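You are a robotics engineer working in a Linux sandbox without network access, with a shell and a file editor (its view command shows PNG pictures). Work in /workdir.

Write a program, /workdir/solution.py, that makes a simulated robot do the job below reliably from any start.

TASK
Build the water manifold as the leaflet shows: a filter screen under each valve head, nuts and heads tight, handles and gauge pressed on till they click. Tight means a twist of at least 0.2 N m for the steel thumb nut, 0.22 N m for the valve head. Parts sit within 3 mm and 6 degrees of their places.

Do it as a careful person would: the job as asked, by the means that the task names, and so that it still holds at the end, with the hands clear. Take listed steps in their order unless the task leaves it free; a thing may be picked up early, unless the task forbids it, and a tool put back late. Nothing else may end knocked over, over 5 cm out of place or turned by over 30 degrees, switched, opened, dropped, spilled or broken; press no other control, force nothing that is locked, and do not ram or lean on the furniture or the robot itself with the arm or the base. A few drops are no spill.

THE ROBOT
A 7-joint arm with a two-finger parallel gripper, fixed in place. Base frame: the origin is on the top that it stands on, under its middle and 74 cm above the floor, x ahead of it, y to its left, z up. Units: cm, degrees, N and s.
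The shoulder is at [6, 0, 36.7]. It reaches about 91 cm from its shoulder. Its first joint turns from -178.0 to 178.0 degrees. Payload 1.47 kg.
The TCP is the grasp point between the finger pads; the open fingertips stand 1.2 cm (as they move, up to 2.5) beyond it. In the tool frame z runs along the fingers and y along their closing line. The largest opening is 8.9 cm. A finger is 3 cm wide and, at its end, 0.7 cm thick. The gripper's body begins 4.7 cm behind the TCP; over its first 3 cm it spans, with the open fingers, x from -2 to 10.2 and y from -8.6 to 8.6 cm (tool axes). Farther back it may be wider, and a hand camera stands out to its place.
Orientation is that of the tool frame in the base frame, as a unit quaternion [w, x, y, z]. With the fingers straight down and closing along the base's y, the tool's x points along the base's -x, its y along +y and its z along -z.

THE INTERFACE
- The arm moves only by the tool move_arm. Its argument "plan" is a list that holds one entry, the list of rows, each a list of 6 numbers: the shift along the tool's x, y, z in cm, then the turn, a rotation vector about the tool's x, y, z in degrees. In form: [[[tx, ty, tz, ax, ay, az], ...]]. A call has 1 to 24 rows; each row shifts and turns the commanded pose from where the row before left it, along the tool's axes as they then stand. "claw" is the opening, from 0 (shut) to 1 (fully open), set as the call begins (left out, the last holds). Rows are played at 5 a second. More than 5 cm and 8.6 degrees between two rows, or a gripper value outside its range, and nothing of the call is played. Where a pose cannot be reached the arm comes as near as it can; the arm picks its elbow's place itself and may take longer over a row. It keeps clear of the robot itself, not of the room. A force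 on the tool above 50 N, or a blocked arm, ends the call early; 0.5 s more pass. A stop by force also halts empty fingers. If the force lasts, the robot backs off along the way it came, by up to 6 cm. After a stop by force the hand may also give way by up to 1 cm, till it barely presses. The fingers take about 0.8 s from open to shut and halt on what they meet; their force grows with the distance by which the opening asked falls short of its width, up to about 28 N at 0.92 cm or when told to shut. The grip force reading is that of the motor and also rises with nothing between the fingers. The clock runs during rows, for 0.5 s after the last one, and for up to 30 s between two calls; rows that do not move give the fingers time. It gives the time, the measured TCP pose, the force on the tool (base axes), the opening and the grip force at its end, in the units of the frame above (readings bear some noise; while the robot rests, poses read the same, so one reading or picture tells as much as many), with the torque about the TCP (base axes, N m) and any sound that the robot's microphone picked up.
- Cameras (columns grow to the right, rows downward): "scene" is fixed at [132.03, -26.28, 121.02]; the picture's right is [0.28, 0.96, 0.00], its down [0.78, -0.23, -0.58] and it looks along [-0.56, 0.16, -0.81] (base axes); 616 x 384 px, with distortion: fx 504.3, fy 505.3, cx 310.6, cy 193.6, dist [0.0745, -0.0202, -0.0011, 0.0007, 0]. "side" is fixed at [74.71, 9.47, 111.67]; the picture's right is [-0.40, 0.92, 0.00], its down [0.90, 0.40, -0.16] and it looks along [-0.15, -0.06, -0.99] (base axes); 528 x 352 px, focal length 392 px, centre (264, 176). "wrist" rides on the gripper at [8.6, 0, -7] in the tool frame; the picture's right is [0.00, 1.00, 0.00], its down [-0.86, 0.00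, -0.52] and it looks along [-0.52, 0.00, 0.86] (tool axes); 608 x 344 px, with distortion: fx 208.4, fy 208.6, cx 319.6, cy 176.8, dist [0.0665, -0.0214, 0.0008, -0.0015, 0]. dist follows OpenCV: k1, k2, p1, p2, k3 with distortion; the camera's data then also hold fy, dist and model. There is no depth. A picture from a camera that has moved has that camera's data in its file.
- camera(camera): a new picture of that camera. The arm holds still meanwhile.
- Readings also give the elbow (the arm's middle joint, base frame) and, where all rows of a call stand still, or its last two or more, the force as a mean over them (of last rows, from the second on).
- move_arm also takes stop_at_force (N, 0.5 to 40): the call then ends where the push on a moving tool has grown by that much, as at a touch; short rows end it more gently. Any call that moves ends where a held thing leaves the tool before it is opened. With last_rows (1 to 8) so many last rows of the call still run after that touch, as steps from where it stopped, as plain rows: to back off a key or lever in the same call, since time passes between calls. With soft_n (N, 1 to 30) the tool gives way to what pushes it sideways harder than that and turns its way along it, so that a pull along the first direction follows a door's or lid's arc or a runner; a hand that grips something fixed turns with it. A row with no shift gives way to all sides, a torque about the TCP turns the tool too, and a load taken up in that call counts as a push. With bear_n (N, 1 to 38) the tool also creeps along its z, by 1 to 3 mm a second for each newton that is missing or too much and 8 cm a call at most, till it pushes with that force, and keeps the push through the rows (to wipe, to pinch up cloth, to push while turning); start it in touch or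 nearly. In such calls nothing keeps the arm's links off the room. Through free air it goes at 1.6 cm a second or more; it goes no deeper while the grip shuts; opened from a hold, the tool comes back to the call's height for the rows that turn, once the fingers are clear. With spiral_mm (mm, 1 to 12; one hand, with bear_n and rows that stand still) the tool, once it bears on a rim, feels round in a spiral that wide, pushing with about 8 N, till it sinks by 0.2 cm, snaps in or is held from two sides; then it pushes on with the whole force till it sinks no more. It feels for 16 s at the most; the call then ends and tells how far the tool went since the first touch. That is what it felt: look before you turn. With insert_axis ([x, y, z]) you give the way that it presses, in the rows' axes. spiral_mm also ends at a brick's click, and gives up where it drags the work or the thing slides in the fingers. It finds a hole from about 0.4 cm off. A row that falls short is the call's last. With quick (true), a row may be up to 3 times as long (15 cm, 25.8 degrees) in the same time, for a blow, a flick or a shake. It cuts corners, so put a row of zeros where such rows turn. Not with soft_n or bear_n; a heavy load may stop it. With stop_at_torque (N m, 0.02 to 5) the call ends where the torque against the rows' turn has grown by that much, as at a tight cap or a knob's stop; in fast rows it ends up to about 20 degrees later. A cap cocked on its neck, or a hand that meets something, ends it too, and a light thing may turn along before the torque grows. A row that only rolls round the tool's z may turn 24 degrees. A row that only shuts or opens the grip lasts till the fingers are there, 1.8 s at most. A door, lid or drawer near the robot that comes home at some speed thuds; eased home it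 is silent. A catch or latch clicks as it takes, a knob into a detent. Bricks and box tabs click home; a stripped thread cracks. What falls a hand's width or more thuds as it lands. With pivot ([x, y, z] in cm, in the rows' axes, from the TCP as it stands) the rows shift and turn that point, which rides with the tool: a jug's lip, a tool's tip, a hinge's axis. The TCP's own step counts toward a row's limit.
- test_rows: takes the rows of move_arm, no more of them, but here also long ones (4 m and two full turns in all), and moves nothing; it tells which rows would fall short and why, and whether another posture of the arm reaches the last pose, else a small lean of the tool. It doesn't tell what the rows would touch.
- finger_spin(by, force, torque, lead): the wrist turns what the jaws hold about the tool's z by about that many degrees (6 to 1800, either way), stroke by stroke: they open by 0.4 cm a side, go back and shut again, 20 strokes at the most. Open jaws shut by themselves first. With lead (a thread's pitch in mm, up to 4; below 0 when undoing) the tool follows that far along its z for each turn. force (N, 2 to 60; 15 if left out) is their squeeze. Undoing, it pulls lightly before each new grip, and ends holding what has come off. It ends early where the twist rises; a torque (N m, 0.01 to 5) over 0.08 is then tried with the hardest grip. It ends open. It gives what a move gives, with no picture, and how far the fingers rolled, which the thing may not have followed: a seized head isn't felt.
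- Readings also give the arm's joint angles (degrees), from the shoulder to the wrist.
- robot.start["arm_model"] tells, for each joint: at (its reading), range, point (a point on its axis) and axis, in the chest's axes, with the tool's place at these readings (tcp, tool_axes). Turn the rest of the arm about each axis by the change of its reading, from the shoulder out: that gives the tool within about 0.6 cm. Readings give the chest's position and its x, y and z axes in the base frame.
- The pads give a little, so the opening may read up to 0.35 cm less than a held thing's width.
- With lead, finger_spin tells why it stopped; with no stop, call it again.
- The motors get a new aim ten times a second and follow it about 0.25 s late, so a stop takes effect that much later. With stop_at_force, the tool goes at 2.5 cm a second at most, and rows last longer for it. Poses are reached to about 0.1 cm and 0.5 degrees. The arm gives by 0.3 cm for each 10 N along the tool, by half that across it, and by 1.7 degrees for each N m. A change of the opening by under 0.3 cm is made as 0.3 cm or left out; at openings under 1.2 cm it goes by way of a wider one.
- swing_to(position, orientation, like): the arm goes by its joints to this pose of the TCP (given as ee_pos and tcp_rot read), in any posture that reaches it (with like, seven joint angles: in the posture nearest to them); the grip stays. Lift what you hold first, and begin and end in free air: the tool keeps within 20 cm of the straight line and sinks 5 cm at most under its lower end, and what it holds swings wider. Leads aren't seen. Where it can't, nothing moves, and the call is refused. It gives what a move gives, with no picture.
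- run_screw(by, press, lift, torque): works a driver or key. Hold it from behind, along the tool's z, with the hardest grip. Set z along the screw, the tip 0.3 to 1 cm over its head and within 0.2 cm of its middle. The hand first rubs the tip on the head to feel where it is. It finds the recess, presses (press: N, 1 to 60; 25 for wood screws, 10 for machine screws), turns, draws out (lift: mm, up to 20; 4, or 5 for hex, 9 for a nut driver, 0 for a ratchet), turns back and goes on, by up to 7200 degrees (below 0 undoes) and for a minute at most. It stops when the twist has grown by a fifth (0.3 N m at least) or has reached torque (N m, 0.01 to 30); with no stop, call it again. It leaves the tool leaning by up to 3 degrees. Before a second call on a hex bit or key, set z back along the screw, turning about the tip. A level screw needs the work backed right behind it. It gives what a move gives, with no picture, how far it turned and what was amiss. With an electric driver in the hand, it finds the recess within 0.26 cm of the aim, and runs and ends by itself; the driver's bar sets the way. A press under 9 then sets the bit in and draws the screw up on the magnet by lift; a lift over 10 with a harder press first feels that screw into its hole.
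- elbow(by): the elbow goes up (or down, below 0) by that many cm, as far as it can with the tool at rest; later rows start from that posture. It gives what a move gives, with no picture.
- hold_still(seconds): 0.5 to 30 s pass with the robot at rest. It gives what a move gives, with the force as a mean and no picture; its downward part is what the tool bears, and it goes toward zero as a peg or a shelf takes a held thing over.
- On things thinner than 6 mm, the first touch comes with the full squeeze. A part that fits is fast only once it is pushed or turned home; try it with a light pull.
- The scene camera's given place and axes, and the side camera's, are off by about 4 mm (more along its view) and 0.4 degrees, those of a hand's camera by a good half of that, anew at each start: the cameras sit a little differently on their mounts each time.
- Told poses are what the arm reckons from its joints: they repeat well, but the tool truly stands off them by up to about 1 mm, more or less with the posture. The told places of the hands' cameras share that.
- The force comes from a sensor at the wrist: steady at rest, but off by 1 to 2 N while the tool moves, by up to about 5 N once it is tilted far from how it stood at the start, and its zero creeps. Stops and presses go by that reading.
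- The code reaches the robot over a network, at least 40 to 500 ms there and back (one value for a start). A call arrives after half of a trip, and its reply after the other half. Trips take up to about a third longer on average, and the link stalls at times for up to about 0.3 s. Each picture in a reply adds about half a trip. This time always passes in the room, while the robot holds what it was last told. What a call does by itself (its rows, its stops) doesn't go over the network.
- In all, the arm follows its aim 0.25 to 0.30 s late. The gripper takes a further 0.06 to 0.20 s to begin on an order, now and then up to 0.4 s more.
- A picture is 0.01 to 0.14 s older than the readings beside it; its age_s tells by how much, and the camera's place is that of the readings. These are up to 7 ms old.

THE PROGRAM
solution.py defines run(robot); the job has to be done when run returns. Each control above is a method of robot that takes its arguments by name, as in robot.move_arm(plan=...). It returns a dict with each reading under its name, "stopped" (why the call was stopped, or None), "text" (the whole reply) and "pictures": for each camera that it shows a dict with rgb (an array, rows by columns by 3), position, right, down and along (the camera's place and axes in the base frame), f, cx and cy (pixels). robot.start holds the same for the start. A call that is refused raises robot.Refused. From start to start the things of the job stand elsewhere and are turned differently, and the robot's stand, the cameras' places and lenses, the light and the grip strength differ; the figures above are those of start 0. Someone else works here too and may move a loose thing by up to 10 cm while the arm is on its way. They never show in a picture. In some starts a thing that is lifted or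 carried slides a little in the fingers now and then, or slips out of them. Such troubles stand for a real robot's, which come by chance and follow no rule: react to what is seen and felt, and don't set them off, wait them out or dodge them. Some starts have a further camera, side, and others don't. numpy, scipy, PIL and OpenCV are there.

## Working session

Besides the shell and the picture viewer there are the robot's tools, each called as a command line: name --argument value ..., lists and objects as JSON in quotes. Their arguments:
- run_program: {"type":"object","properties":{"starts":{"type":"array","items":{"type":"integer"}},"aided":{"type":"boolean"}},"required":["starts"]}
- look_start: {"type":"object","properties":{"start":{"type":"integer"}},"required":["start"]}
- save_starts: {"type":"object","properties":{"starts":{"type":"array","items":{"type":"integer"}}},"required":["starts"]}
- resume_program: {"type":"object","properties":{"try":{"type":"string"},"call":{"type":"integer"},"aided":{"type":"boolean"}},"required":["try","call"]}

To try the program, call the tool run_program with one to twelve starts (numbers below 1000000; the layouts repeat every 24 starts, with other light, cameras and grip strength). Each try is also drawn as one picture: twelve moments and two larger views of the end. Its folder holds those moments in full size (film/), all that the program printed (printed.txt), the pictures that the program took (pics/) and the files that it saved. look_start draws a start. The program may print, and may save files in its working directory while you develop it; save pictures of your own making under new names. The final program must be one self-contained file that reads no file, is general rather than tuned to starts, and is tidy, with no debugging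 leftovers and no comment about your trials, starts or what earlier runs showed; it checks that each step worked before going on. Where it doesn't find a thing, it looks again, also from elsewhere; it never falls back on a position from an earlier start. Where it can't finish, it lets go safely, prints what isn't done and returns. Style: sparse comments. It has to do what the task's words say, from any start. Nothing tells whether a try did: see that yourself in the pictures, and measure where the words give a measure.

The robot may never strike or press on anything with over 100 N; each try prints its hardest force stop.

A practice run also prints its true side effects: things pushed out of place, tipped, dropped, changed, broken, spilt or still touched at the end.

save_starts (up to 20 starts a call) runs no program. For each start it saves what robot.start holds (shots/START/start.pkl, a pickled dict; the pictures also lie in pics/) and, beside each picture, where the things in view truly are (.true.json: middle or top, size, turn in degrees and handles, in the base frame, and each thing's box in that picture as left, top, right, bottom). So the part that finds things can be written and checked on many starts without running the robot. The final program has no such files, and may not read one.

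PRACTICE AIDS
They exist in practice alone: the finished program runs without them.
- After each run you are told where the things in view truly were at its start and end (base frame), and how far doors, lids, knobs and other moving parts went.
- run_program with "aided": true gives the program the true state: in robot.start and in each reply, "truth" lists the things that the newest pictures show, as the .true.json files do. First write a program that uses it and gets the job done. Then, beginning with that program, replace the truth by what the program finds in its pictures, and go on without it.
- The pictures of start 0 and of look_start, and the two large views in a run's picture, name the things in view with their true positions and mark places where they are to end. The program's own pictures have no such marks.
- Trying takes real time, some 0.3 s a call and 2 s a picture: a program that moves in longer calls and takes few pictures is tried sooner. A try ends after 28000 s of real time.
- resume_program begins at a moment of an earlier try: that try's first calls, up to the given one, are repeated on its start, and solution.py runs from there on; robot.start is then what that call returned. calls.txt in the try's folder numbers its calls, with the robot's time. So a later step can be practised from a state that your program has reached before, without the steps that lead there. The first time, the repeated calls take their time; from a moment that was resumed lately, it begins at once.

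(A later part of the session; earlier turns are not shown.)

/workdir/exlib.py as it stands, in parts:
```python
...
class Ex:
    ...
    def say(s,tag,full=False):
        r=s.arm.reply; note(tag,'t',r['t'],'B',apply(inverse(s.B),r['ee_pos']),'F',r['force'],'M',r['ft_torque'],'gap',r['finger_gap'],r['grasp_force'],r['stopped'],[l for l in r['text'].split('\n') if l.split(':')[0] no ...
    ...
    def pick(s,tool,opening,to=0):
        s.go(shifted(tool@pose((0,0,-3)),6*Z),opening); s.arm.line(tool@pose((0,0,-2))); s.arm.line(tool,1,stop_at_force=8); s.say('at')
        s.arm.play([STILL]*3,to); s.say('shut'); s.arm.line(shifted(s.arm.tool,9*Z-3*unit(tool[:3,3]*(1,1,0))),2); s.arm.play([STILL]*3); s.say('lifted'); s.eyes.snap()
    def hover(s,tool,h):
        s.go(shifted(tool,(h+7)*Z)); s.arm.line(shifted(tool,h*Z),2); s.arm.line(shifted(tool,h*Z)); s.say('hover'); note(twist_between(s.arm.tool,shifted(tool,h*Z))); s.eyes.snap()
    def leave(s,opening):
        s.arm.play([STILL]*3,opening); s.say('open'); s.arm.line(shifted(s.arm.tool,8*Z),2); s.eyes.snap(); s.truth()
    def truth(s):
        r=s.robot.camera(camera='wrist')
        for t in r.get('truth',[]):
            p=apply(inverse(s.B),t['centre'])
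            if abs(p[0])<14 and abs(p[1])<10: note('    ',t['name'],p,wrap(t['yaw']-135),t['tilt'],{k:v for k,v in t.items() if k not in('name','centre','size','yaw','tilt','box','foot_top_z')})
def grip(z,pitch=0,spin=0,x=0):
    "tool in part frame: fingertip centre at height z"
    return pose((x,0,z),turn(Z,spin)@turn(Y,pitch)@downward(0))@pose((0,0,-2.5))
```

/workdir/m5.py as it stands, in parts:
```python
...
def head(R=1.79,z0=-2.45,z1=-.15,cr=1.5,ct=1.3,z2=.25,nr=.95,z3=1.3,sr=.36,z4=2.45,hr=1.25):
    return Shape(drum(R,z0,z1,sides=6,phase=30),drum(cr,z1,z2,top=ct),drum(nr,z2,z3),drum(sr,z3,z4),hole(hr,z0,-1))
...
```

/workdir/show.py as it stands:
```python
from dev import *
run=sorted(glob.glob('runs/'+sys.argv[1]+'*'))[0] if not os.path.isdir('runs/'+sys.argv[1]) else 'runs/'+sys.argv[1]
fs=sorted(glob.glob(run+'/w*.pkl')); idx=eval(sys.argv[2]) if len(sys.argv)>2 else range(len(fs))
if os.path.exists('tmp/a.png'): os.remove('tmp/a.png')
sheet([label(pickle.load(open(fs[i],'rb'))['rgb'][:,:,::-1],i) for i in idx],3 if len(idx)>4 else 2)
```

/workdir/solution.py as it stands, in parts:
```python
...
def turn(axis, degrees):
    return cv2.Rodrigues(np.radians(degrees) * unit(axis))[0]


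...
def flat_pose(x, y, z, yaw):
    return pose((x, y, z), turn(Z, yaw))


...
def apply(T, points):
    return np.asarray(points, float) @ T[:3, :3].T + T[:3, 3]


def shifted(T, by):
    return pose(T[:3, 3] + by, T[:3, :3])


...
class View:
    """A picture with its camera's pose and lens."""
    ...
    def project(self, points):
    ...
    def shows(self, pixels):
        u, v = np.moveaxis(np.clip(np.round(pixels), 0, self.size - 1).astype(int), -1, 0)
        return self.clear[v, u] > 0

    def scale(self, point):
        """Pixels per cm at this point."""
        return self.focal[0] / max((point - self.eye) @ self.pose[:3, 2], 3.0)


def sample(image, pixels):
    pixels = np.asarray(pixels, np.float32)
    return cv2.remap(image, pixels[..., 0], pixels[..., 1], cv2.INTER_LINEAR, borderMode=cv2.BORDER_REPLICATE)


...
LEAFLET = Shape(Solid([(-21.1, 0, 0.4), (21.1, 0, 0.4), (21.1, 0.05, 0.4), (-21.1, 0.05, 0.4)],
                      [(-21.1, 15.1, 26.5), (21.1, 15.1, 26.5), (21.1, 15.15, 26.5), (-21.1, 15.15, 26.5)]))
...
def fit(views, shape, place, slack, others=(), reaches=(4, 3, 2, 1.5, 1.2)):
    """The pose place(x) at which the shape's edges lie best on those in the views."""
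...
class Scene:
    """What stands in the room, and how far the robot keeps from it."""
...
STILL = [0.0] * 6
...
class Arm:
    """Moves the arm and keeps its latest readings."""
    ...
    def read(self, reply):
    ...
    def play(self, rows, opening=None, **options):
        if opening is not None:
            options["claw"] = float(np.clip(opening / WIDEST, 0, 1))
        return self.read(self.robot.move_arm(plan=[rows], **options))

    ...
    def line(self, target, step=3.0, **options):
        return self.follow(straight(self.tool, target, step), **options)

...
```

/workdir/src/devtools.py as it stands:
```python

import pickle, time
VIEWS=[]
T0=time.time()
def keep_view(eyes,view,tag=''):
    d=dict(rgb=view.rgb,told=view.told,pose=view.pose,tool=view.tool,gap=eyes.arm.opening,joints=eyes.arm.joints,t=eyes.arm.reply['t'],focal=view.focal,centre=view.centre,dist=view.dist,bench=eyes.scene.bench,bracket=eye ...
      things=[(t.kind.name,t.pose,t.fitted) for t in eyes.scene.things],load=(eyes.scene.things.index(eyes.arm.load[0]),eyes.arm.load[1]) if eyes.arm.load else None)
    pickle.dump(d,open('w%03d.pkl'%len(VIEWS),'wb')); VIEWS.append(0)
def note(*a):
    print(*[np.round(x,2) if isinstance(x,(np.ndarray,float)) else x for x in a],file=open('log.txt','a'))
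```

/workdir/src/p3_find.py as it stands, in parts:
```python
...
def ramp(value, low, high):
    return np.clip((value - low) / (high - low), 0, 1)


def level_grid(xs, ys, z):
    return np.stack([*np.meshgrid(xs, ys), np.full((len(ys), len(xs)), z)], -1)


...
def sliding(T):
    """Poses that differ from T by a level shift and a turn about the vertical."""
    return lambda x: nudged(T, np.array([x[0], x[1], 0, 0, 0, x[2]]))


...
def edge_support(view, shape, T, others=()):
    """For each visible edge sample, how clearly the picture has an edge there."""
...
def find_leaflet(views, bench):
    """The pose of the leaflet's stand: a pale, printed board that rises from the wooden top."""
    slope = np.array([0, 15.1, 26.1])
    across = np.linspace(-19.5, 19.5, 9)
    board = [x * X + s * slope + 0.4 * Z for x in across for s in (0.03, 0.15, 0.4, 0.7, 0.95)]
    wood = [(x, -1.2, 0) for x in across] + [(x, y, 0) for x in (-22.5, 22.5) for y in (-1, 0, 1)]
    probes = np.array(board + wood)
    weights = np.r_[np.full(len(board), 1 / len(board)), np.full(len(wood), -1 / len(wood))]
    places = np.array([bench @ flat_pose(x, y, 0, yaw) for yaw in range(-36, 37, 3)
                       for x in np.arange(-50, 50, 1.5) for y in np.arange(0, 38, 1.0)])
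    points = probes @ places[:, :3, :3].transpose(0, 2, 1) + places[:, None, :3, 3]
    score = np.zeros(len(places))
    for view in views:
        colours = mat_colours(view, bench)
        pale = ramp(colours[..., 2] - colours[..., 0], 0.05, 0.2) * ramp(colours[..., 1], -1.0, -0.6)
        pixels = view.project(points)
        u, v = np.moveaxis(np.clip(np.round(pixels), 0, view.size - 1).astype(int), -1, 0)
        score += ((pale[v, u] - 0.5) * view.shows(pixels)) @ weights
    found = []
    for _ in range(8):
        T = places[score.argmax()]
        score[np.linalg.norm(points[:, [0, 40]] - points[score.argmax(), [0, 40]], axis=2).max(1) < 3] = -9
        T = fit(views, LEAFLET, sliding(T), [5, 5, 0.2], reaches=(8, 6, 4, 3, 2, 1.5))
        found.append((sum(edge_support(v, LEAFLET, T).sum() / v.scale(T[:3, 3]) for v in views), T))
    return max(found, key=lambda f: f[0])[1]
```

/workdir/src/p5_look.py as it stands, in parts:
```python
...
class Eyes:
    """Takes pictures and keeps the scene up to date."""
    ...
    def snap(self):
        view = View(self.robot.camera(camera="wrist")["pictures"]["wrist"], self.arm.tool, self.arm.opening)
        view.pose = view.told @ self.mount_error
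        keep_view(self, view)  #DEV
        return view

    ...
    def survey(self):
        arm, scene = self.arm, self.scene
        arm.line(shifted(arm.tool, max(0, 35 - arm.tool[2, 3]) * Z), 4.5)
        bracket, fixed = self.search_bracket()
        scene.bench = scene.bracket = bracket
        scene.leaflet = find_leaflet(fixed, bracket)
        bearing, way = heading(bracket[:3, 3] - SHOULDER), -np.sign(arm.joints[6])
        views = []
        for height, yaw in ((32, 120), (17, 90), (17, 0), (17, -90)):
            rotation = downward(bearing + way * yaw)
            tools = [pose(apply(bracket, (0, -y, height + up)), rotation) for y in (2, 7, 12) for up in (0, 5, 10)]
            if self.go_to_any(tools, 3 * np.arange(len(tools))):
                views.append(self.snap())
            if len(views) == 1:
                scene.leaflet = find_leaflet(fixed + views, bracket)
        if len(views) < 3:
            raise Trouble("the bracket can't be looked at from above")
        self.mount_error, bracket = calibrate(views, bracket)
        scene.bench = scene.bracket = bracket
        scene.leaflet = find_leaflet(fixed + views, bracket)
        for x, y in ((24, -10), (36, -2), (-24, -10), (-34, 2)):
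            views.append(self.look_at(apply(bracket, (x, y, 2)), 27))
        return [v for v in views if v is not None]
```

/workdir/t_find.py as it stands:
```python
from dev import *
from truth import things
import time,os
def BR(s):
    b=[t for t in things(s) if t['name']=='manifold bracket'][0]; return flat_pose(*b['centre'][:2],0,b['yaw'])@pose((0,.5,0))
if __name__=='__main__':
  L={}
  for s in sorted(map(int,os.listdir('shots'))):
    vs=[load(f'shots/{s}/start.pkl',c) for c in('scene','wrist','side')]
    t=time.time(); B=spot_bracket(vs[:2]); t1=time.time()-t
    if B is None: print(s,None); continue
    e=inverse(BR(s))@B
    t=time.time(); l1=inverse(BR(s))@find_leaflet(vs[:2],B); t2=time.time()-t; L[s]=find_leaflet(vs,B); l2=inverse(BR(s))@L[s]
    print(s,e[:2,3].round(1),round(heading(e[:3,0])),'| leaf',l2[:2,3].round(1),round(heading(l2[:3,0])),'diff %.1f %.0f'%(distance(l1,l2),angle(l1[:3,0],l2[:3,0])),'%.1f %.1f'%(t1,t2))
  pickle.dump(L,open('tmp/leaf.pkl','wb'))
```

resume_program --try "010_start0" --call 166 --aided true

```text
start 0: the program crashed; ended at 714 s after 52 calls; force stops 1, the hardest at 70 N; side effects: none; picture: runs/013_start0/film.png
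truly, at the start (base frame, cm): manifold bracket middle [51.0, -10.1, 4.5], turned 135.0 degrees; hot water bar middle [64.4, -37.9, 3.4], turned 135.0 degrees; cold water bar middle [70.1, -32.3, 3.4], turned 135.0 degrees; clamp bar middle [78.7, -30.5, 1.9], turned -135.0 degrees; clamp bar middle [81.7, -24.3, 1.9], turned 62.0 degrees; filter screen middle [68.4, -5.1, 2.5], turned 107.0 degrees; filter screen middle [33.1, -10.2, 2.5], turned 77.0 degrees; filter screen middle [40.5, 23.6, 2.5], turned -116.0 degrees; filter screen middle [28.2, 23.0, 2.5], turned -136.0 degrees; steel thumb nut middle [73.0, -9.8, 2.1], turned -165.0 degrees; steel thumb nut middle [66.4, -0.9, 2.1], turned -151.0 degrees; valve head middle [43.9, 15.5, 2.8], turned -11.0 degrees; valve head middle [40.6, 8.7, 2.8], turned 6.0 degrees; valve head middle [37.0, 19.1, 2.8], turned 30.0 degrees; valve head middle [23.5, 27.6, 1.4], turned -138.0 degrees; red valve handle middle [33.9, -1.4, 2.1], turned -55.0 degrees
truly, at the end (base frame, cm): manifold bracket middle [50.9, -10.1, 4.5], turned 135.0 degrees; hot water bar middle [47.8, -13.1, 4.6], turned 135.0 degrees; cold water bar middle [54.1, -7.0, 4.6], turned 135.0 degrees; clamp bar middle [43.4, -3.2, 6.1], turned -46.0 degrees; clamp bar middle [57.7, -17.8, 6.1], turned 135.0 degrees; filter screen middle [43.5, -9.6, 6.7], turned 102.0 degrees; filter screen middle [57.6, -11.3, 6.7], turned 78.0 degrees; filter screen middle [40.6, 23.6, 2.5], turned -116.0 degrees; filter screen middle [28.2, 23.0, 2.5], turned -136.0 degrees; steel thumb nut middle [57.8, -17.8, 7.7], turned 171.0 degrees; steel thumb nut middle [43.3, -3.1, 7.7], turned 167.0 degrees; valve head middle [43.5, -9.6, 8.2], turned 29.0 degrees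; valve head middle [40.6, 8.7, 2.8], turned 6.0 degrees; valve head middle [62.7, -4.1, 2.7], turned 161.0 degrees; valve head middle [23.5, 27.6, 1.4], turned -138.0 degrees; red valve handle middle [33.9, -1.4, 2.1], turned -55.0 degrees
Traceback (most recent call last):
  File "solution.py", line 939, in run
    e.hover(T@g,1.0); a.line(shifted(T@g,-.3*Z),.15,stop_at_force=3); e.say('down')
    ~~~~~~~^^^^^^^^^
  File "solution.py", line 913, in hover
    s.go(shifted(tool,(h+7)*Z)); s.arm.line(shifted(tool,h*Z),2); s.arm.line(shifted(tool,h*Z)); s.say('hover'); note(twist_between(s.arm.tool,shifted(tool,h*Z))); s.eyes.snap()
    ~~~~^^^^^^^^^^^^^^^^^^^^^^^
  File "solution.py", line 908, in go
    assert s.arm.travel(q[0],opening),s.arm.reply['text']
           ~~~~~~~~~~~~^^^^^^^^^^^^^^
AssertionError: t: 713.8
ee_pos: [59.17, -10.94, 13.18]
tcp_rot: [-0.055, 0.768, 0.605, -0.202]
force: [-0.2, 0.2, 0.0]
ft_torque: [0.0, -0.04, 0.03]
finger_gap: 0.0
grasp_force: 22.6
joint angles: [3.7, 45.3, -14.1, 84.5, -2.4, 72.0, -83.5]
elbow: [30.51, 0.31, 53.7]
joints allow a turn about the tool's z of: [290.0, -100.0]
chest position: [0.01, 0.0, 36.72]
chest axes: [[1.0, 0.0, 0.0], [0.0, 1.0, 0.0], [0.0, 0.0, 1.0]]
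stops so far: 1, the hardest at 70 N
stopped in row 11: the held thing left the tool; the commanded pose is now the measured one
```

```bash
cd /workdir && cat runs/013_start0/log.txt | grep -v 'bracket\|water bar\|clamp bar\|thumb\|screen' | sed 's/; the commanded pose now lies on the row.s line, as far along as the tool got//'; tail -1 runs/013_start0/calls.txt | cut -c1-200; python show.py 013
```

```text
at t 552.7 B [ 22.93 -13.14   4.24] F [-0.1, 0.1, 0.3] M [-0.05, -0.02, 0.01] gap 5.24 0.0 None []
shut t 554.4 B [ 22.92 -13.15   4.26] F [-0.2, 0.0, 0.6] M [-0.03, -0.01, 0.01] gap 3.6 27.7 None ['mean force: [-0.3, 0.09, 0.43]']
lifted t 557.4 B [ 24.28 -10.47  13.26] F [-0.3, 0.1, -0.9] M [-0.04, -0.05, -0.01] gap 3.6 27.3 None ['mean force: [-0.45, 0.07, -1.04]']
hover t 564.4 B [-18.89  -3.22   8.04] F [-9.9, 2.2, 43.3] M [1.64, 4.04, 0.43] gap 3.6 27.6 None ['stops so far: 1, the hardest at 70 N']
[-0.18  0.17 -3.   -0.03 -0.07 -0.  ]
down t 565.9 B [-18.92  -3.22   8.06] F [0.9, -0.6, 1.6] M [0.1, 0.25, 0.06] gap 3.6 27.6 stopped in row 2: the force on the tool changed by as much as was asked ['stops so far: 1, the hardest at 70 N']
{'name': 'valve head', 'centre': [67.2, -21.8, 3.7], 'size': [3.6, 3.1, 4.9], 'yaw': 75.0, 'tilt': 0, 'foot_top_z': [1.2, 6.1]} [ 67.47 -21.82   3.65] 74.54
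at t 576.1 B [-19.77  -3.83   4.43] F [-0.1, 0.0, -0.2] M [0.0, -0.02, 0.02] gap 5.24 0.0 None ['stops so far: 1, the hardest at 70 N']
shut t 577.8 B [-19.75  -3.89   4.45] F [-0.5, -0.3, 0.0] M [-0.03, -0.01, 0.02] gap 3.13 27.8 None ['mean force: [-0.28, -0.38, 0.1]', 'stops so far: 1, the hardest at 70 N']
lifted t 580.8 B [-17.13  -2.4   13.41] F [0.0, 0.0, -1.0] M [-0.01, 0.0, 0.03] gap 3.13 27.9 None ['mean force: [-0.08, 0.08, -0.99]', 'stops so far: 1, the hardest at 70 N']
hover t 585.5 B [ 5.45  4.44 11.82] F [0.0, -0.1, -0.9] M [0.01, -0.01, 0.03] gap 3.13 27.7 None ['stops so far: 1, the hardest at 70 N']
[-0.01  0.06  0.03 -0.   -0.    0.  ]
down t 589.8 B [5.45 4.43 9.8 ] F [-0.5, 0.6, -0.4] M [0.01, -0.01, 0.02] gap 3.13 27.9 stopped in row 17: the force on the tool changed by as much as was asked ['stops so far: 1, the hardest at 70 N']
     valve head [5.31 4.44 9.  ] -60.0 0 {}
bear t 591.8 B [5.56 4.47 9.58] F [-0.3, 0.2, -0.8] M [-0.02, -0.03, 0.03] gap 3.13 27.8 None ['mean force: [-0.91, 0.66, 1.16]', 'stops so far: 1, the hardest at 70 N']
     valve head [5.52 4.52 8.9 ] -60.0 0 {}
spin t 620.9 B [5.54 4.47 9.34] F [0.0, 0.2, 0.2] M [-0.04, 0.0, 0.02] gap 4.77 0.1 None ['mean force: [-0.19, 0.15, 0.06]', 'stops so far: 1, the hardest at 70 N', 'fingers rolled: 360.0', 'strokes: 4']
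     valve head [5.45 4.45 8.6 ] -60.0 0 {}
spin t 650.5 B [5.54 4.49 9.25] F [-0.1, 0.1, -0.3] M [-0.01, -0.03, 0.02] gap 4.77 0.0 None ['mean force: [-0.16, 0.05, -0.84]', 'stops so far: 1, the hardest at 70 N', 'fingers rolled: 360.0', 'strokes: 4']
     valve head [5.52 4.52 8.4 ] -60.0 0 {}
spin t 680.1 B [5.49 4.54 9.1 ] F [0.0, -0.2, 0.3] M [0.03, -0.02, 0.02] gap 4.77 0.1 None ['mean force: [0.0, -0.11, 0.12]', 'stops so far: 1, the hardest at 70 N', 'fingers rolled: 360.0', 'strokes: 4']
     valve head [5.52 4.52 8.2 ] -61.0 0 {}
spin t 694.3 B [5.53 4.54 9.08] F [-0.1, -0.3, -0.2] M [0.06, -0.04, 0.02] gap 4.77 0.1 the twist at the wrist rose to the torque asked for ['mean force: [-0.11, -0.26, -0.07]', 'stops so far: 1, the hardest at 70 N', 'fingers rolled: 40.0', 'strokes: 2', 'stopped: the twist at the wrist rose to the torque asked for']
     valve head [5.52 4.52 8.2 ] -106.0 0 {}
open t 695.9 B [5.53 4.54 9.08] F [0.0, -0.3, 0.1] M [0.05, -0.02, 0.03] gap 5.08 0.0 None ['mean force: [-0.12, -0.36, -0.11]', 'stops so far: 1, the hardest at 70 N']
     valve head [5.52 4.52 8.2 ] -106.0 0 {}
at t 705.8 B [ 28.66 -11.     5.06] F [0.5, 1.0, 2.7] M [-0.11, -0.02, -0.03] gap 5.27 0.0 stopped in row 3: the force on the tool changed by as much as was asked ['stops so far: 1, the hardest at 70 N']
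shut t 707.7 B [ 28.64 -10.93   5.07] F [-0.6, -1.5, 2.9] M [0.06, -0.01, -0.03] gap 2.45 28.1 None ['mean force: [-0.43, -0.86, 2.5]', 'stops so far: 1, the hardest at 70 N']
lifted t 710.8 B [29.63 -8.01 14.03] F [-0.4, -0.2, -0.7] M [-0.05, -0.09, -0.06] gap 2.45 28.2 None ['mean force: [-0.47, -0.26, -0.75]', 'stops so far: 1, the hardest at 70 N']
218 713.8 s move_arm
```

View /workdir/tmp/a.png

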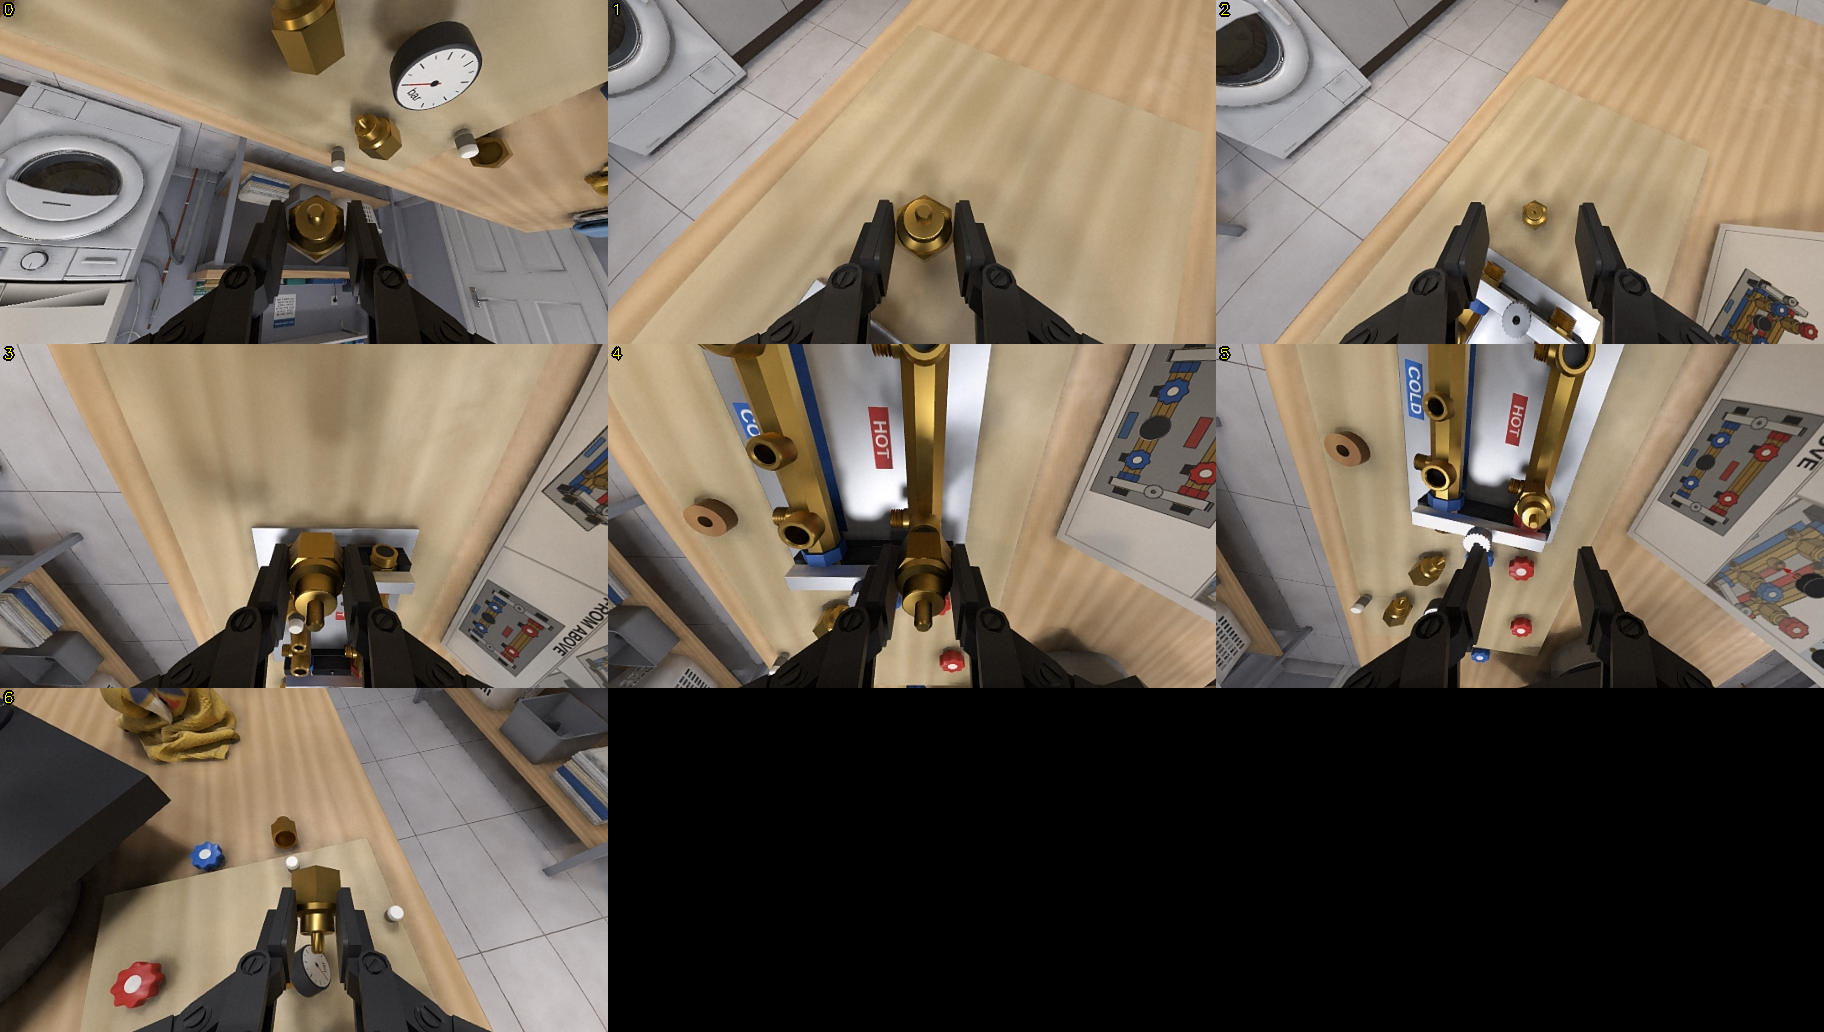

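```bash
cd /workdir && tail -16 runs/013_start0/calls.txt | cut -c1-60 | tr '\n' ';'; cat > e7.py <<'EOF'
def run(robot):
    e=Ex(robot); a=e.arm; B=e.B
    P=flat_pose(33.84,-1.34,2.1,-55+180)
    g=grip(-.5,0,180)
    e.pick(P@g,5.0)
    T=flat_pose(43.5,-9.6,10.65+.9,125)@g
    e.hover(T,.6)
    a.line(shifted(T,-1.4*Z),.15,stop_at_force=3); e.say('down'); e.truth()
    for f in (5,10,15,20,25,30,35):
        a.play([STILL]*6,bear_n=f); e.say('bear %d'%f); e.truth()
    a.line(shifted(a.tool,.6*Z),.1,stop_at_force=3); e.say('pull'); e.truth()
    e.leave(5)
    P=flat_pose(34.36,12.38,3.2,135)
    g=grip(.2,0,180)
    e.pick(P@g,6.0)
    T=B@flat_pose(-.03,-4.37,6.8+2,0)@g
    e.hover(T,.6)
    a.line(shifted(T,-1.8*Z),.15,stop_at_force=3); e.say('down'); e.truth()
    for f in (5,10,15,20,25,30,35):
        a.play([STILL]*6,bear_n=f); e.say('bear %d'%f); e.truth()
    a.line(shifted(a.tool,.6*Z),.1,stop_at_force=3); e.say('pull'); e.truth()
    e.leave(5.5)
    note(list(a.reply))
EOF
cat src/p*.py src/devtools.py exlib.py e7.py > solution.py
```

```text
203 680.1 s finger_spin;204 680.3 s camera;205 694.3 s finger_spin;206 694.5 s camera;207 695.9 s move_arm;208 697.5 s move_arm;209 697.6 s camera;210 697.9 s camera;211 703.1 s move_arm;212 704.4 s move_arm;213 705.8 s move_arm;214 707.7 s move_arm;215 709.5 s move_arm;216 710.8 s move_arm;217 711.0 s camera;218 713.8 s move_arm;
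```

resume_program --try "013_start0" --call 210 --aided true

```text
start 0: the program ran to its end; ended at 777 s after 66 calls; force stops 1, the hardest at 70 N; side effects: none; picture: runs/014_start0/film.png
truly, at the start (base frame, cm): manifold bracket middle [51.0, -10.1, 4.5], turned 135.0 degrees; hot water bar middle [64.4, -37.9, 3.4], turned 135.0 degrees; cold water bar middle [70.1, -32.3, 3.4], turned 135.0 degrees; clamp bar middle [78.7, -30.5, 1.9], turned -135.0 degrees; clamp bar middle [81.7, -24.3, 1.9], turned 62.0 degrees; filter screen middle [68.4, -5.1, 2.5], turned 107.0 degrees; filter screen middle [33.1, -10.2, 2.5], turned 77.0 degrees; filter screen middle [40.5, 23.6, 2.5], turned -116.0 degrees; filter screen middle [28.2, 23.0, 2.5], turned -136.0 degrees; steel thumb nut middle [73.0, -9.8, 2.1], turned -165.0 degrees; steel thumb nut middle [66.4, -0.9, 2.1], turned -151.0 degrees; valve head middle [43.9, 15.5, 2.8], turned -11.0 degrees; valve head middle [40.6, 8.7, 2.8], turned 6.0 degrees; valve head middle [37.0, 19.1, 2.8], turned 30.0 degrees; valve head middle [23.5, 27.6, 1.4], turned -138.0 degrees; red valve handle middle [33.9, -1.4, 2.1], turned -55.0 degrees
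truly, at the end (base frame, cm): manifold bracket middle [51.0, -10.1, 4.5], turned 135.0 degrees; hot water bar middle [47.9, -13.1, 4.6], turned 135.0 degrees; cold water bar middle [54.2, -7.0, 4.6], turned 135.0 degrees; clamp bar middle [43.5, -3.2, 6.1], turned -46.0 degrees; clamp bar middle [57.7, -17.8, 6.1], turned 135.0 degrees; filter screen middle [43.6, -9.6, 6.7], turned 102.0 degrees; filter screen middle [57.7, -11.3, 6.7], turned 78.0 degrees; filter screen middle [40.6, 23.6, 2.5], turned -116.0 degrees; filter screen middle [28.2, 23.0, 2.5], turned -136.0 degrees; steel thumb nut middle [57.9, -17.8, 7.7], turned 171.0 degrees; steel thumb nut middle [43.4, -3.2, 7.7], turned 167.0 degrees; valve head middle [43.6, -9.6, 8.2], turned 29.0 degrees; valve head middle [40.7, 8.7, 2.8], turned 6.0 degrees; valve head middle [37.0, 19.1, 2.8], turned 30.0 degrees; valve head middle [23.5, 27.6, 1.4], turned -138.0 degrees; red valve handle middle [43.6, -9.6, 10.5], turned -55.0 degrees
```

```bash
cd /workdir && cat runs/014_start0/log.txt | grep -v 'bracket\|water bar\|clamp bar\|thumb\|screen\|valve head' | sed 's/; the commanded pose now lies on the row.s line, as far along as the tool got//; s/.stops so far: 1, the hardest at 70 N.//'; tail -1 runs/014_start0/calls.txt | cut -c1-200; python show.py 014
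```

```text
at t 702.3 B [18.17  5.59  4.15] F [-0.4, -0.3, 0.0] M [0.05, -0.07, 0.02] gap 5.08 0.2 None []
shut t 704.0 B [18.18  5.59  4.16] F [-0.4, -0.2, 0.4] M [0.05, -0.08, 0.02] gap 3.69 27.8 None ['mean force: [-0.44, -0.22, 0.25]', ]
lifted t 707.0 B [20.38  7.66 13.09] F [-0.2, 0.0, -0.2] M [0.01, -0.05, 0.02] gap 3.69 28.2 None ['mean force: [-0.28, 0.05, -0.15]', ]
hover t 712.1 B [ 5.54  4.46 14.19] F [-0.3, -0.1, -0.1] M [0.03, -0.06, 0.02] gap 3.69 27.9 None []
[-0.03 -0.05 -0.04  0.   -0.    0.  ]
down t 715.5 B [ 5.52  4.47 12.64] F [-0.5, 0.2, 0.7] M [0.0, -0.08, 0.03] gap 3.69 28.5 stopped in row 12: the force on the tool changed by as much as was asked []
     red valve handle [ 5.45  4.45 10.6 ] 169.0 0 {}
bear 5 t 717.7 B [ 5.52  4.47 12.62] F [-2.6, 0.7, 5.4] M [-0.02, -0.02, 0.03] gap 3.69 28.1 None ['mean force: [-2.34, 0.74, 5.03]', ]
     red valve handle [ 5.45  4.45 10.6 ] 169.0 0 {}
bear 10 t 719.9 B [ 5.52  4.47 12.62] F [-3.9, 0.9, 8.4] M [0.0, -0.01, 0.03] gap 3.69 27.6 None ['mean force: [-4.18, 1.23, 9.3]', ]
     red valve handle [ 5.45  4.45 10.6 ] 169.0 0 {}
bear 15 t 722.0 B [ 5.52  4.45 12.61] F [-6.0, 1.5, 13.5] M [0.01, 0.07, 0.03] gap 3.69 27.6 None ['mean force: [-6.42, 1.77, 14.48]', ]
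     red valve handle [ 5.45  4.45 10.6 ] 169.0 0 {}
bear 20 t 724.2 B [ 5.51  4.45 12.6 ] F [-8.1, 2.2, 18.6] M [0.01, 0.12, 0.04] gap 3.69 27.5 None ['mean force: [-8.5, 2.31, 19.26]', ]
     red valve handle [ 5.45  4.45 10.6 ] 169.0 0 {}
bear 25 t 726.4 B [ 5.45  4.49 12.22] F [-7.6, 1.8, 21.6] M [0.02, 0.2, 0.02] gap 3.69 27.9 None ['mean force: [-8.69, 1.98, 21.82]', 'heard: snap', ]
     red valve handle [ 5.45  4.45 10.5 ] 170.0 0 {}
bear 30 t 728.6 B [ 5.26  4.51 11.07] F [-7.4, -2.5, 21.7] M [-0.01, 0.09, 0.04] gap 3.69 27.7 None ['mean force: [-7.53, -0.82, 21.53]', ]
     red valve handle [ 5.45  4.45 10.5 ] 170.0 0 {}
bear 35 t 730.8 B [ 5.2   4.5  10.25] F [-11.1, -1.4, 34.2] M [0.01, 0.27, 0.04] gap 3.63 27.7 None ['mean force: [-9.35, -1.95, 29.4]', ]
     red valve handle [ 5.45  4.45 10.5 ] 170.0 0 {}
pull t 732.1 B [ 5.2   4.5  10.26] F [-0.3, -0.3, 0.4] M [0.01, -0.04, 0.01] gap 3.63 28.0 stopped in row 2: the force on the tool changed by as much as was asked []
     red valve handle [ 5.45  4.45 10.5 ] 170.0 0 {}
open t 734.1 B [ 5.2   4.5  10.25] F [-0.2, -0.3, 0.0] M [0.05, -0.05, 0.03] gap 5.05 0.0 None ['mean force: [-0.25, -0.28, 0.13]', ]
     red valve handle [ 5.45  4.45 10.5 ] 170.0 0 {}
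at t 741.9 B [27.63 -4.3   5.9 ] F [-0.2, -0.1, -0.1] M [0.02, -0.06, 0.02] gap 6.04 0.1 None []
shut t 743.6 B [27.64 -4.32  5.89] F [0.0, -0.3, 0.2] M [0.07, -0.04, 0.02] gap 3.91 27.9 None ['mean force: [0.06, -0.07, 0.2]', ]
lifted t 746.6 B [28.91 -1.58 14.88] F [0.0, 0.0, -0.7] M [0.0, -0.01, 0.02] gap 3.91 27.6 None ['mean force: [-0.08, -0.05, -0.62]', ]
hover t 753.0 B [-0.03 -4.46 12.03] F [0.1, 0.3, -0.6] M [-0.04, -0.01, 0.03] gap 3.91 28.1 None []
[-0.06 -0.07  0.07  0.   -0.    0.  ]
down t 756.8 B [-0.03 -4.31 10.29] F [-0.1, 0.4, 0.4] M [-0.01, -0.06, 0.03] gap 3.91 27.5 stopped in row 14: the force on the tool changed by as much as was asked []
     red valve handle [ 5.45  4.45 10.5 ] 170.0 0 {}
bear 5 t 759.0 B [-0.07 -4.35 10.28] F [-1.3, 0.1, 5.6] M [-0.01, 0.0, 0.03] gap 3.91 28.1 None ['mean force: [-0.95, 0.23, 4.18]', ]
     red valve handle [ 5.45  4.45 10.5 ] 170.0 0 {}
bear 10 t 761.1 B [-0.06 -4.37 10.25] F [-3.3, 0.5, 10.0] M [-0.03, 0.11, 0.03] gap 3.91 27.9 None ['mean force: [-3.01, 0.55, 9.41]', ]
     red valve handle [ 5.45  4.45 10.5 ] 170.0 0 {}
bear 15 t 763.3 B [-0.08 -4.38 10.25] F [-5.4, 1.0, 14.3] M [-0.06, 0.19, 0.02] gap 3.91 27.8 None ['mean force: [-5.22, 0.9, 13.98]', ]
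     red valve handle [ 5.45  4.45 10.5 ] 170.0 0 {}
bear 20 t 765.5 B [-0.08 -4.4  10.24] F [-8.1, 1.4, 19.4] M [-0.06, 0.19, 0.02] gap 3.91 27.7 None ['mean force: [-8.01, 1.33, 19.21]', ]
     red valve handle [ 5.45  4.45 10.5 ] 170.0 0 {}
bear 25 t 767.7 B [-0.09 -4.4  10.23] F [-9.9, 2.8, 23.3] M [0.01, 0.24, 0.03] gap 3.91 28.0 None ['mean force: [-10.22, 2.23, 23.9]', ]
     red valve handle [ 5.45  4.45 10.5 ] 170.0 0 {}
bear 30 t 769.9 B [-0.1  -4.43 10.2 ] F [-12.8, 2.1, 29.6] M [0.01, 0.33, 0.02] gap 3.91 28.1 None ['mean force: [-12.77, 2.26, 29.02]', ]
     red valve handle [ 5.45  4.45 10.5 ] 170.0 0 {}
bear 35 t 772.1 B [-0.15 -4.36  9.93] F [-12.9, 1.9, 30.9] M [-0.04, 0.28, 0.0] gap 3.91 27.9 None ['mean force: [-14.67, 2.48, 32.6]', 'heard: snap', ]
     red valve handle [ 5.45  4.45 10.5 ] 170.0 0 {}
pull t 773.4 B [-0.13 -4.37  9.93] F [-0.9, 1.0, 0.8] M [-0.16, -0.12, 0.0] gap 3.91 28.0 stopped in row 1: the force on the tool changed by as much as was asked []
     red valve handle [ 5.45  4.45 10.5 ] 170.0 0 {}
open t 775.3 B [-0.13 -4.37  9.93] F [-0.4, 0.4, 0.2] M [-0.06, -0.07, 0.02] gap 5.52 0.1 None ['mean force: [-0.52, 0.37, 0.22]', ]
     red valve handle [ 5.45  4.45 10.5 ] 170.0 0 {}
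['stopped', 'text', 't', 'ee_pos', 'tcp_rot', 'force', 'ft_torque', 'finger_gap', 'grasp_force', 'joint angles', 'elbow', "joints allow a turn about the tool's z of", 'chest position', 'chest axes', 'stops so far', 'truth', 'pictures']
276 777.2 s camera
```

View /workdir/tmp/a.png

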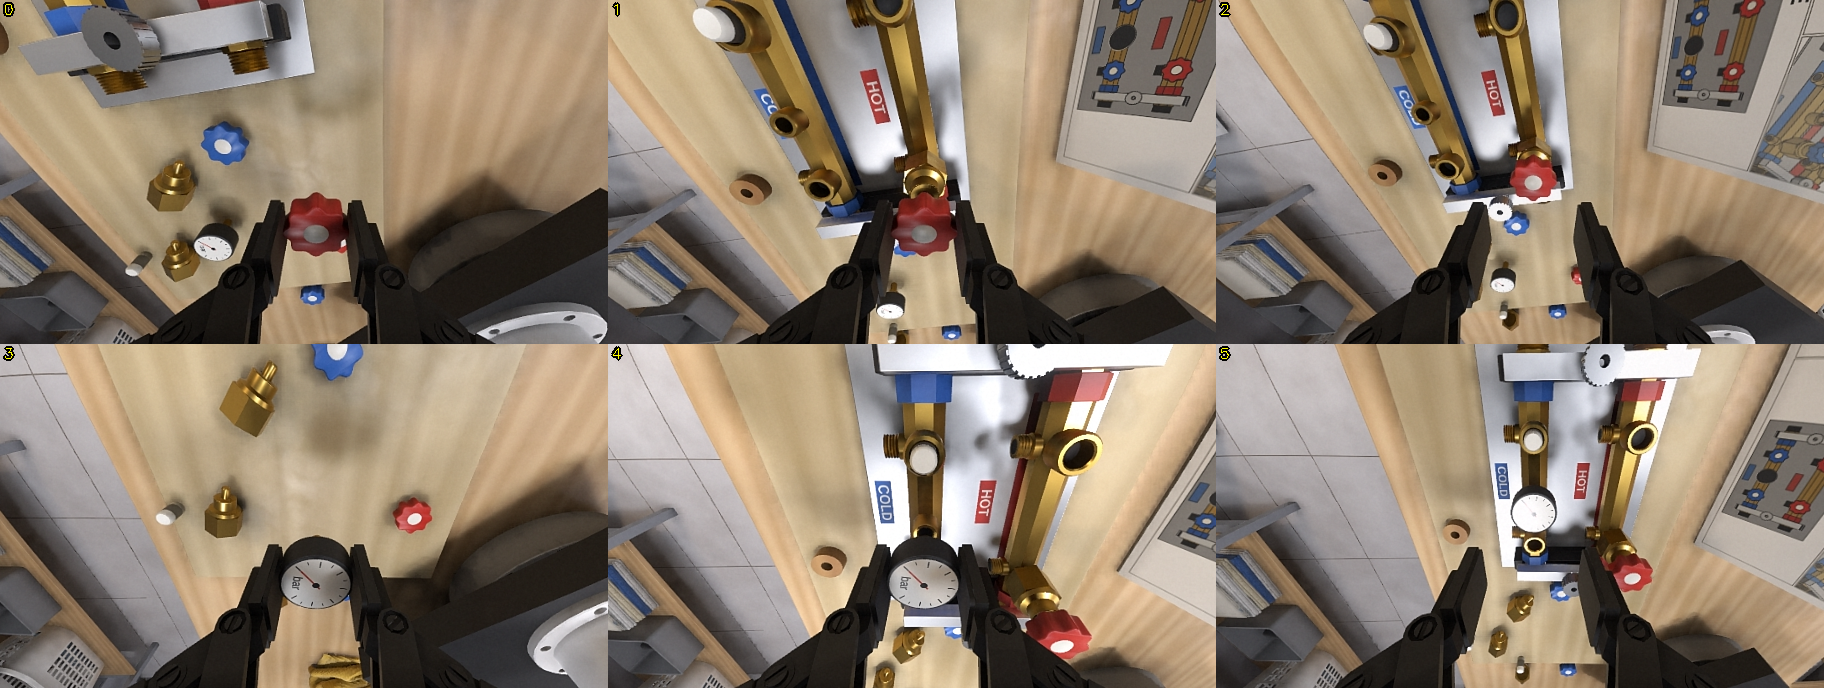

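```bash
cd /workdir
python - <<'EOF'
s=open('/workdir/src/p3_find.py').read()
a=s.index("    places = np.array([bench @ flat_pose(x, y, 0, yaw) for yaw"); 
s=s[:a]+'''    pale = [ramp(c[..., 2] - c[..., 0], 0.05, 0.2) * ramp(c[..., 1], -1.0, -0.6)
            for c in (mat_colours(v, bench) for v in views)]
    spots = level_grid(np.arange(-50, 50, 1.5), np.arange(0, 38, 1.0), 0).reshape(-1, 1, 3)
    yaws = np.arange(-36, 37, 3)
    score = np.zeros((len(yaws), len(spots)))
    for (i, yaw), (view, image) in itertools.product(enumerate(yaws), zip(views, pale)):
        pixels = view.project(apply(bench, spots + probes @ turn(Z, yaw).T))
        score[i] += ((sample(image, pixels) - 0.5) * view.shows(pixels)) @ weights
    found = []
    for _ in range(8):
        i, j = np.unravel_index(score.argmax(), score.shape)
        score[np.ix_(np.abs(yaws - yaws[i]) < 5, np.linalg.norm(spots - spots[j], axis=2)[:, 0] < 2.5)] = -9
        T = bench @ flat_pose(*spots[j, 0], yaws[i])
        T = fit(views, LEAFLET, sliding(T), [5, 5, 0.2], reaches=(8, 6, 4, 3, 2, 1.5))
        found.append((sum(edge_support(v, LEAFLET, T).sum() / v.scale(T[:3, 3]) for v in views), T))
    return max(found, key=lambda f: f[0])[1]
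'''
open('/workdir/src/p3_find.py','w').write(s)
s=open('/workdir/src/p5_look.py').read()
s=s.replace('''        view = View(self.robot.camera(camera="wrist")["pictures"]["wrist"], self.arm.tool, self.arm.opening)
''','''        reply = self.robot.camera(camera="wrist")
        view = View(reply["pictures"]["wrist"], self.arm.tool, self.arm.opening)
''').replace("keep_view(self, view)","keep_view(self, view, reply)")
s=s.replace("for x, y in ((24, -10), (36, -2), (-24, -10), (-34, 2)):","for x, y in ((20, 8), (38, 2), (40, -14), (20, -18), (0, -20), (-20, -18), (-38, -12), (-38, 6), (-18, 10)):")
open('/workdir/src/p5_look.py','w').write(s)
s=open('/workdir/src/devtools.py').read()
s=s.replace("def keep_view(eyes,view,tag=''):\n    d=dict(","def keep_view(eyes,view,reply):\n    d=dict(truth=reply.get('truth'),")
open('/workdir/src/devtools.py','w').write(s)
EOF
cat > e3.py <<'EOF'
def run(robot):
    import resource
    cv2.setNumThreads(1)
    scene=Scene(); arm=Arm(robot,scene); eyes=Eyes(robot,arm,scene)
    pickle.dump(robot.start,open('start.pkl','wb'))
    tr=arm.travel
    def travel(goal,*a,**k):
        t=arm.reply['t']; w=time.time(); r=tr(goal,*a,**k); note('travel',r,goal.round(0),(arm.joints-goal).round(0),arm.reply['stopped'],arm.reply['t']-t,'wall',time.time()-w,time.time()-T0); return r
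    arm.travel=travel
    eyes.survey()
    note('cpu',time.process_time(),'mem',resource.getrusage(0).ru_maxrss/1000)
EOF
cat src/p*.py src/devtools.py e3.py > solution.py; python t_find.py | awk '{printf "%s;", $0}' | cut -c1-2500; env | grep -i thread
```

```text
0 [0.4 0.5] 1 | leaf [-11.   18.9] 1 diff 4.1 2 1.3 0.7;1 [-0.2  0.1] -2 | leaf [-4.4 21.8] -2 diff 0.4 0 1.3 0.7;2 [-1.2  0.2] -1 | leaf [26.3 -0.6] -8 diff 12.4 13 1.3 0.7;3 [-0.3  0.8] 0 | leaf [ 0.9 20.5] 3 diff 1.1 1 1.3 0.7;4 [ 0.  -0.2] -2 | leaf [-3.9 19.8] 7 diff 0.3 1 1.3 0.7;5 [-1.2  0.5] -2 | leaf [-11.8  14.4] 0 diff 21.9 0 1.3 0.7;6 [-1.2 -0. ] 0 | leaf [-3.2 21.1] 5 diff 0.1 0 1.3 0.7;7 [0.3 0.2] 1 | leaf [ 5.9 20.5] 12 diff 0.5 1 1.3 0.7;8 [0.6 0.3] -1 | leaf [-13.6  19.5] -6 diff 0.0 0 1.3 0.8;9 [0.3 0.1] 1 | leaf [-6.3 20.7] 6 diff 0.1 0 1.3 0.7;10 [-0.2  0.2] -2 | leaf [-5.4 22. ] 10 diff 0.1 0 1.3 0.8;11 [-0.8  0.1] -1 | leaf [ 7.  18.3] 1 diff 0.2 0 1.3 0.8;12 [-0.5  0.3] -1 | leaf [-13.   26.9] -16 diff 0.2 0 1.3 0.7;13 [0.  1.2] 0 | leaf [-1.5 22.3] -6 diff 0.3 0 1.3 0.8;14 [-0.5 -0.3] 0 | leaf [-8.1 19.5] -4 diff 0.3 0 1.3 0.7;15 [-0.4  0.1] 0 | leaf [-4.  17.9] -3 diff 1.4 1 1.3 0.7;16 [-0.1  0.1] 0 | leaf [-4.1 17. ] 1 diff 0.0 0 1.3 0.7;17 [-0.  -0.2] -2 | leaf [ 4.5 20.9] 3 diff 0.1 0 1.3 0.7;18 [-0.4 -0.3] -2 | leaf [-9.1 21.2] -5 diff 0.9 2 1.3 0.7;19 [-0.3  0.4] 0 | leaf [-3.1 22.3] -14 diff 0.0 0 1.3 0.7;20 [0.2 0.2] 0 | leaf [ 1.6 20.5] 10 diff 2.1 2 1.3 0.7;21 [0.3 0.2] -2 | leaf [-3.  19.6] -2 diff 0.0 0 1.3 0.8;22 [-0.3  0.4] -1 | leaf [-3.  19.6] 9 diff 6.1 7 1.3 0.8;23 [-0.3  0. ] 0 | leaf [ 2.2 20.6] -11 diff 0.1 0 1.3 0.7;24 [0.4 0.5] 1 | leaf [-10.5  18.7] 0 diff 0.8 0 1.3 0.7;25 [0.5 0.1] -2 | leaf [-4.9 21.5] -2 diff 0.2 0 1.4 0.8;26 [-1.2  0.2] -1 | leaf [12.2  5.6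] -32 diff 15.6 20 1.4 0.8;27 [-0.2  0.1] 0 | leaf [ 0.1 20.8] 2 diff 0.0 0 1.3 0.7;47 [ 0.  -0.4] 0 | leaf [ 1.4 20.3] -11 diff 0.3 0 1.4 0.7;48 [-0.3 -0.2] 1 | leaf [-11.1  18.2] -1 diff 0.0 0 1.4 0.8;50 [-0.6  0.6] 3 | leaf [15.7  6. ] -22 diff 0.3 1 1.3 0.8;1001 [-0.  -0.2] -2 | leaf [ 5.7 20.7] 3 diff 1.9 5 1.3 0.8;
```

```bash
cd /workdir && cat > src/devhead.py <<'EOF'
import os; os.environ['OPENBLAS_NUM_THREADS']='1'; os.environ['OMP_NUM_THREADS']='1'
import cv2; cv2.setNumThreads(1)
EOF
sed -i '1i exec(open("/workdir/src/devhead.py").read())' dev.py; cat src/devhead.py src/p*.py src/devtools.py e3.py > solution.py
```

```text
(no output)
```

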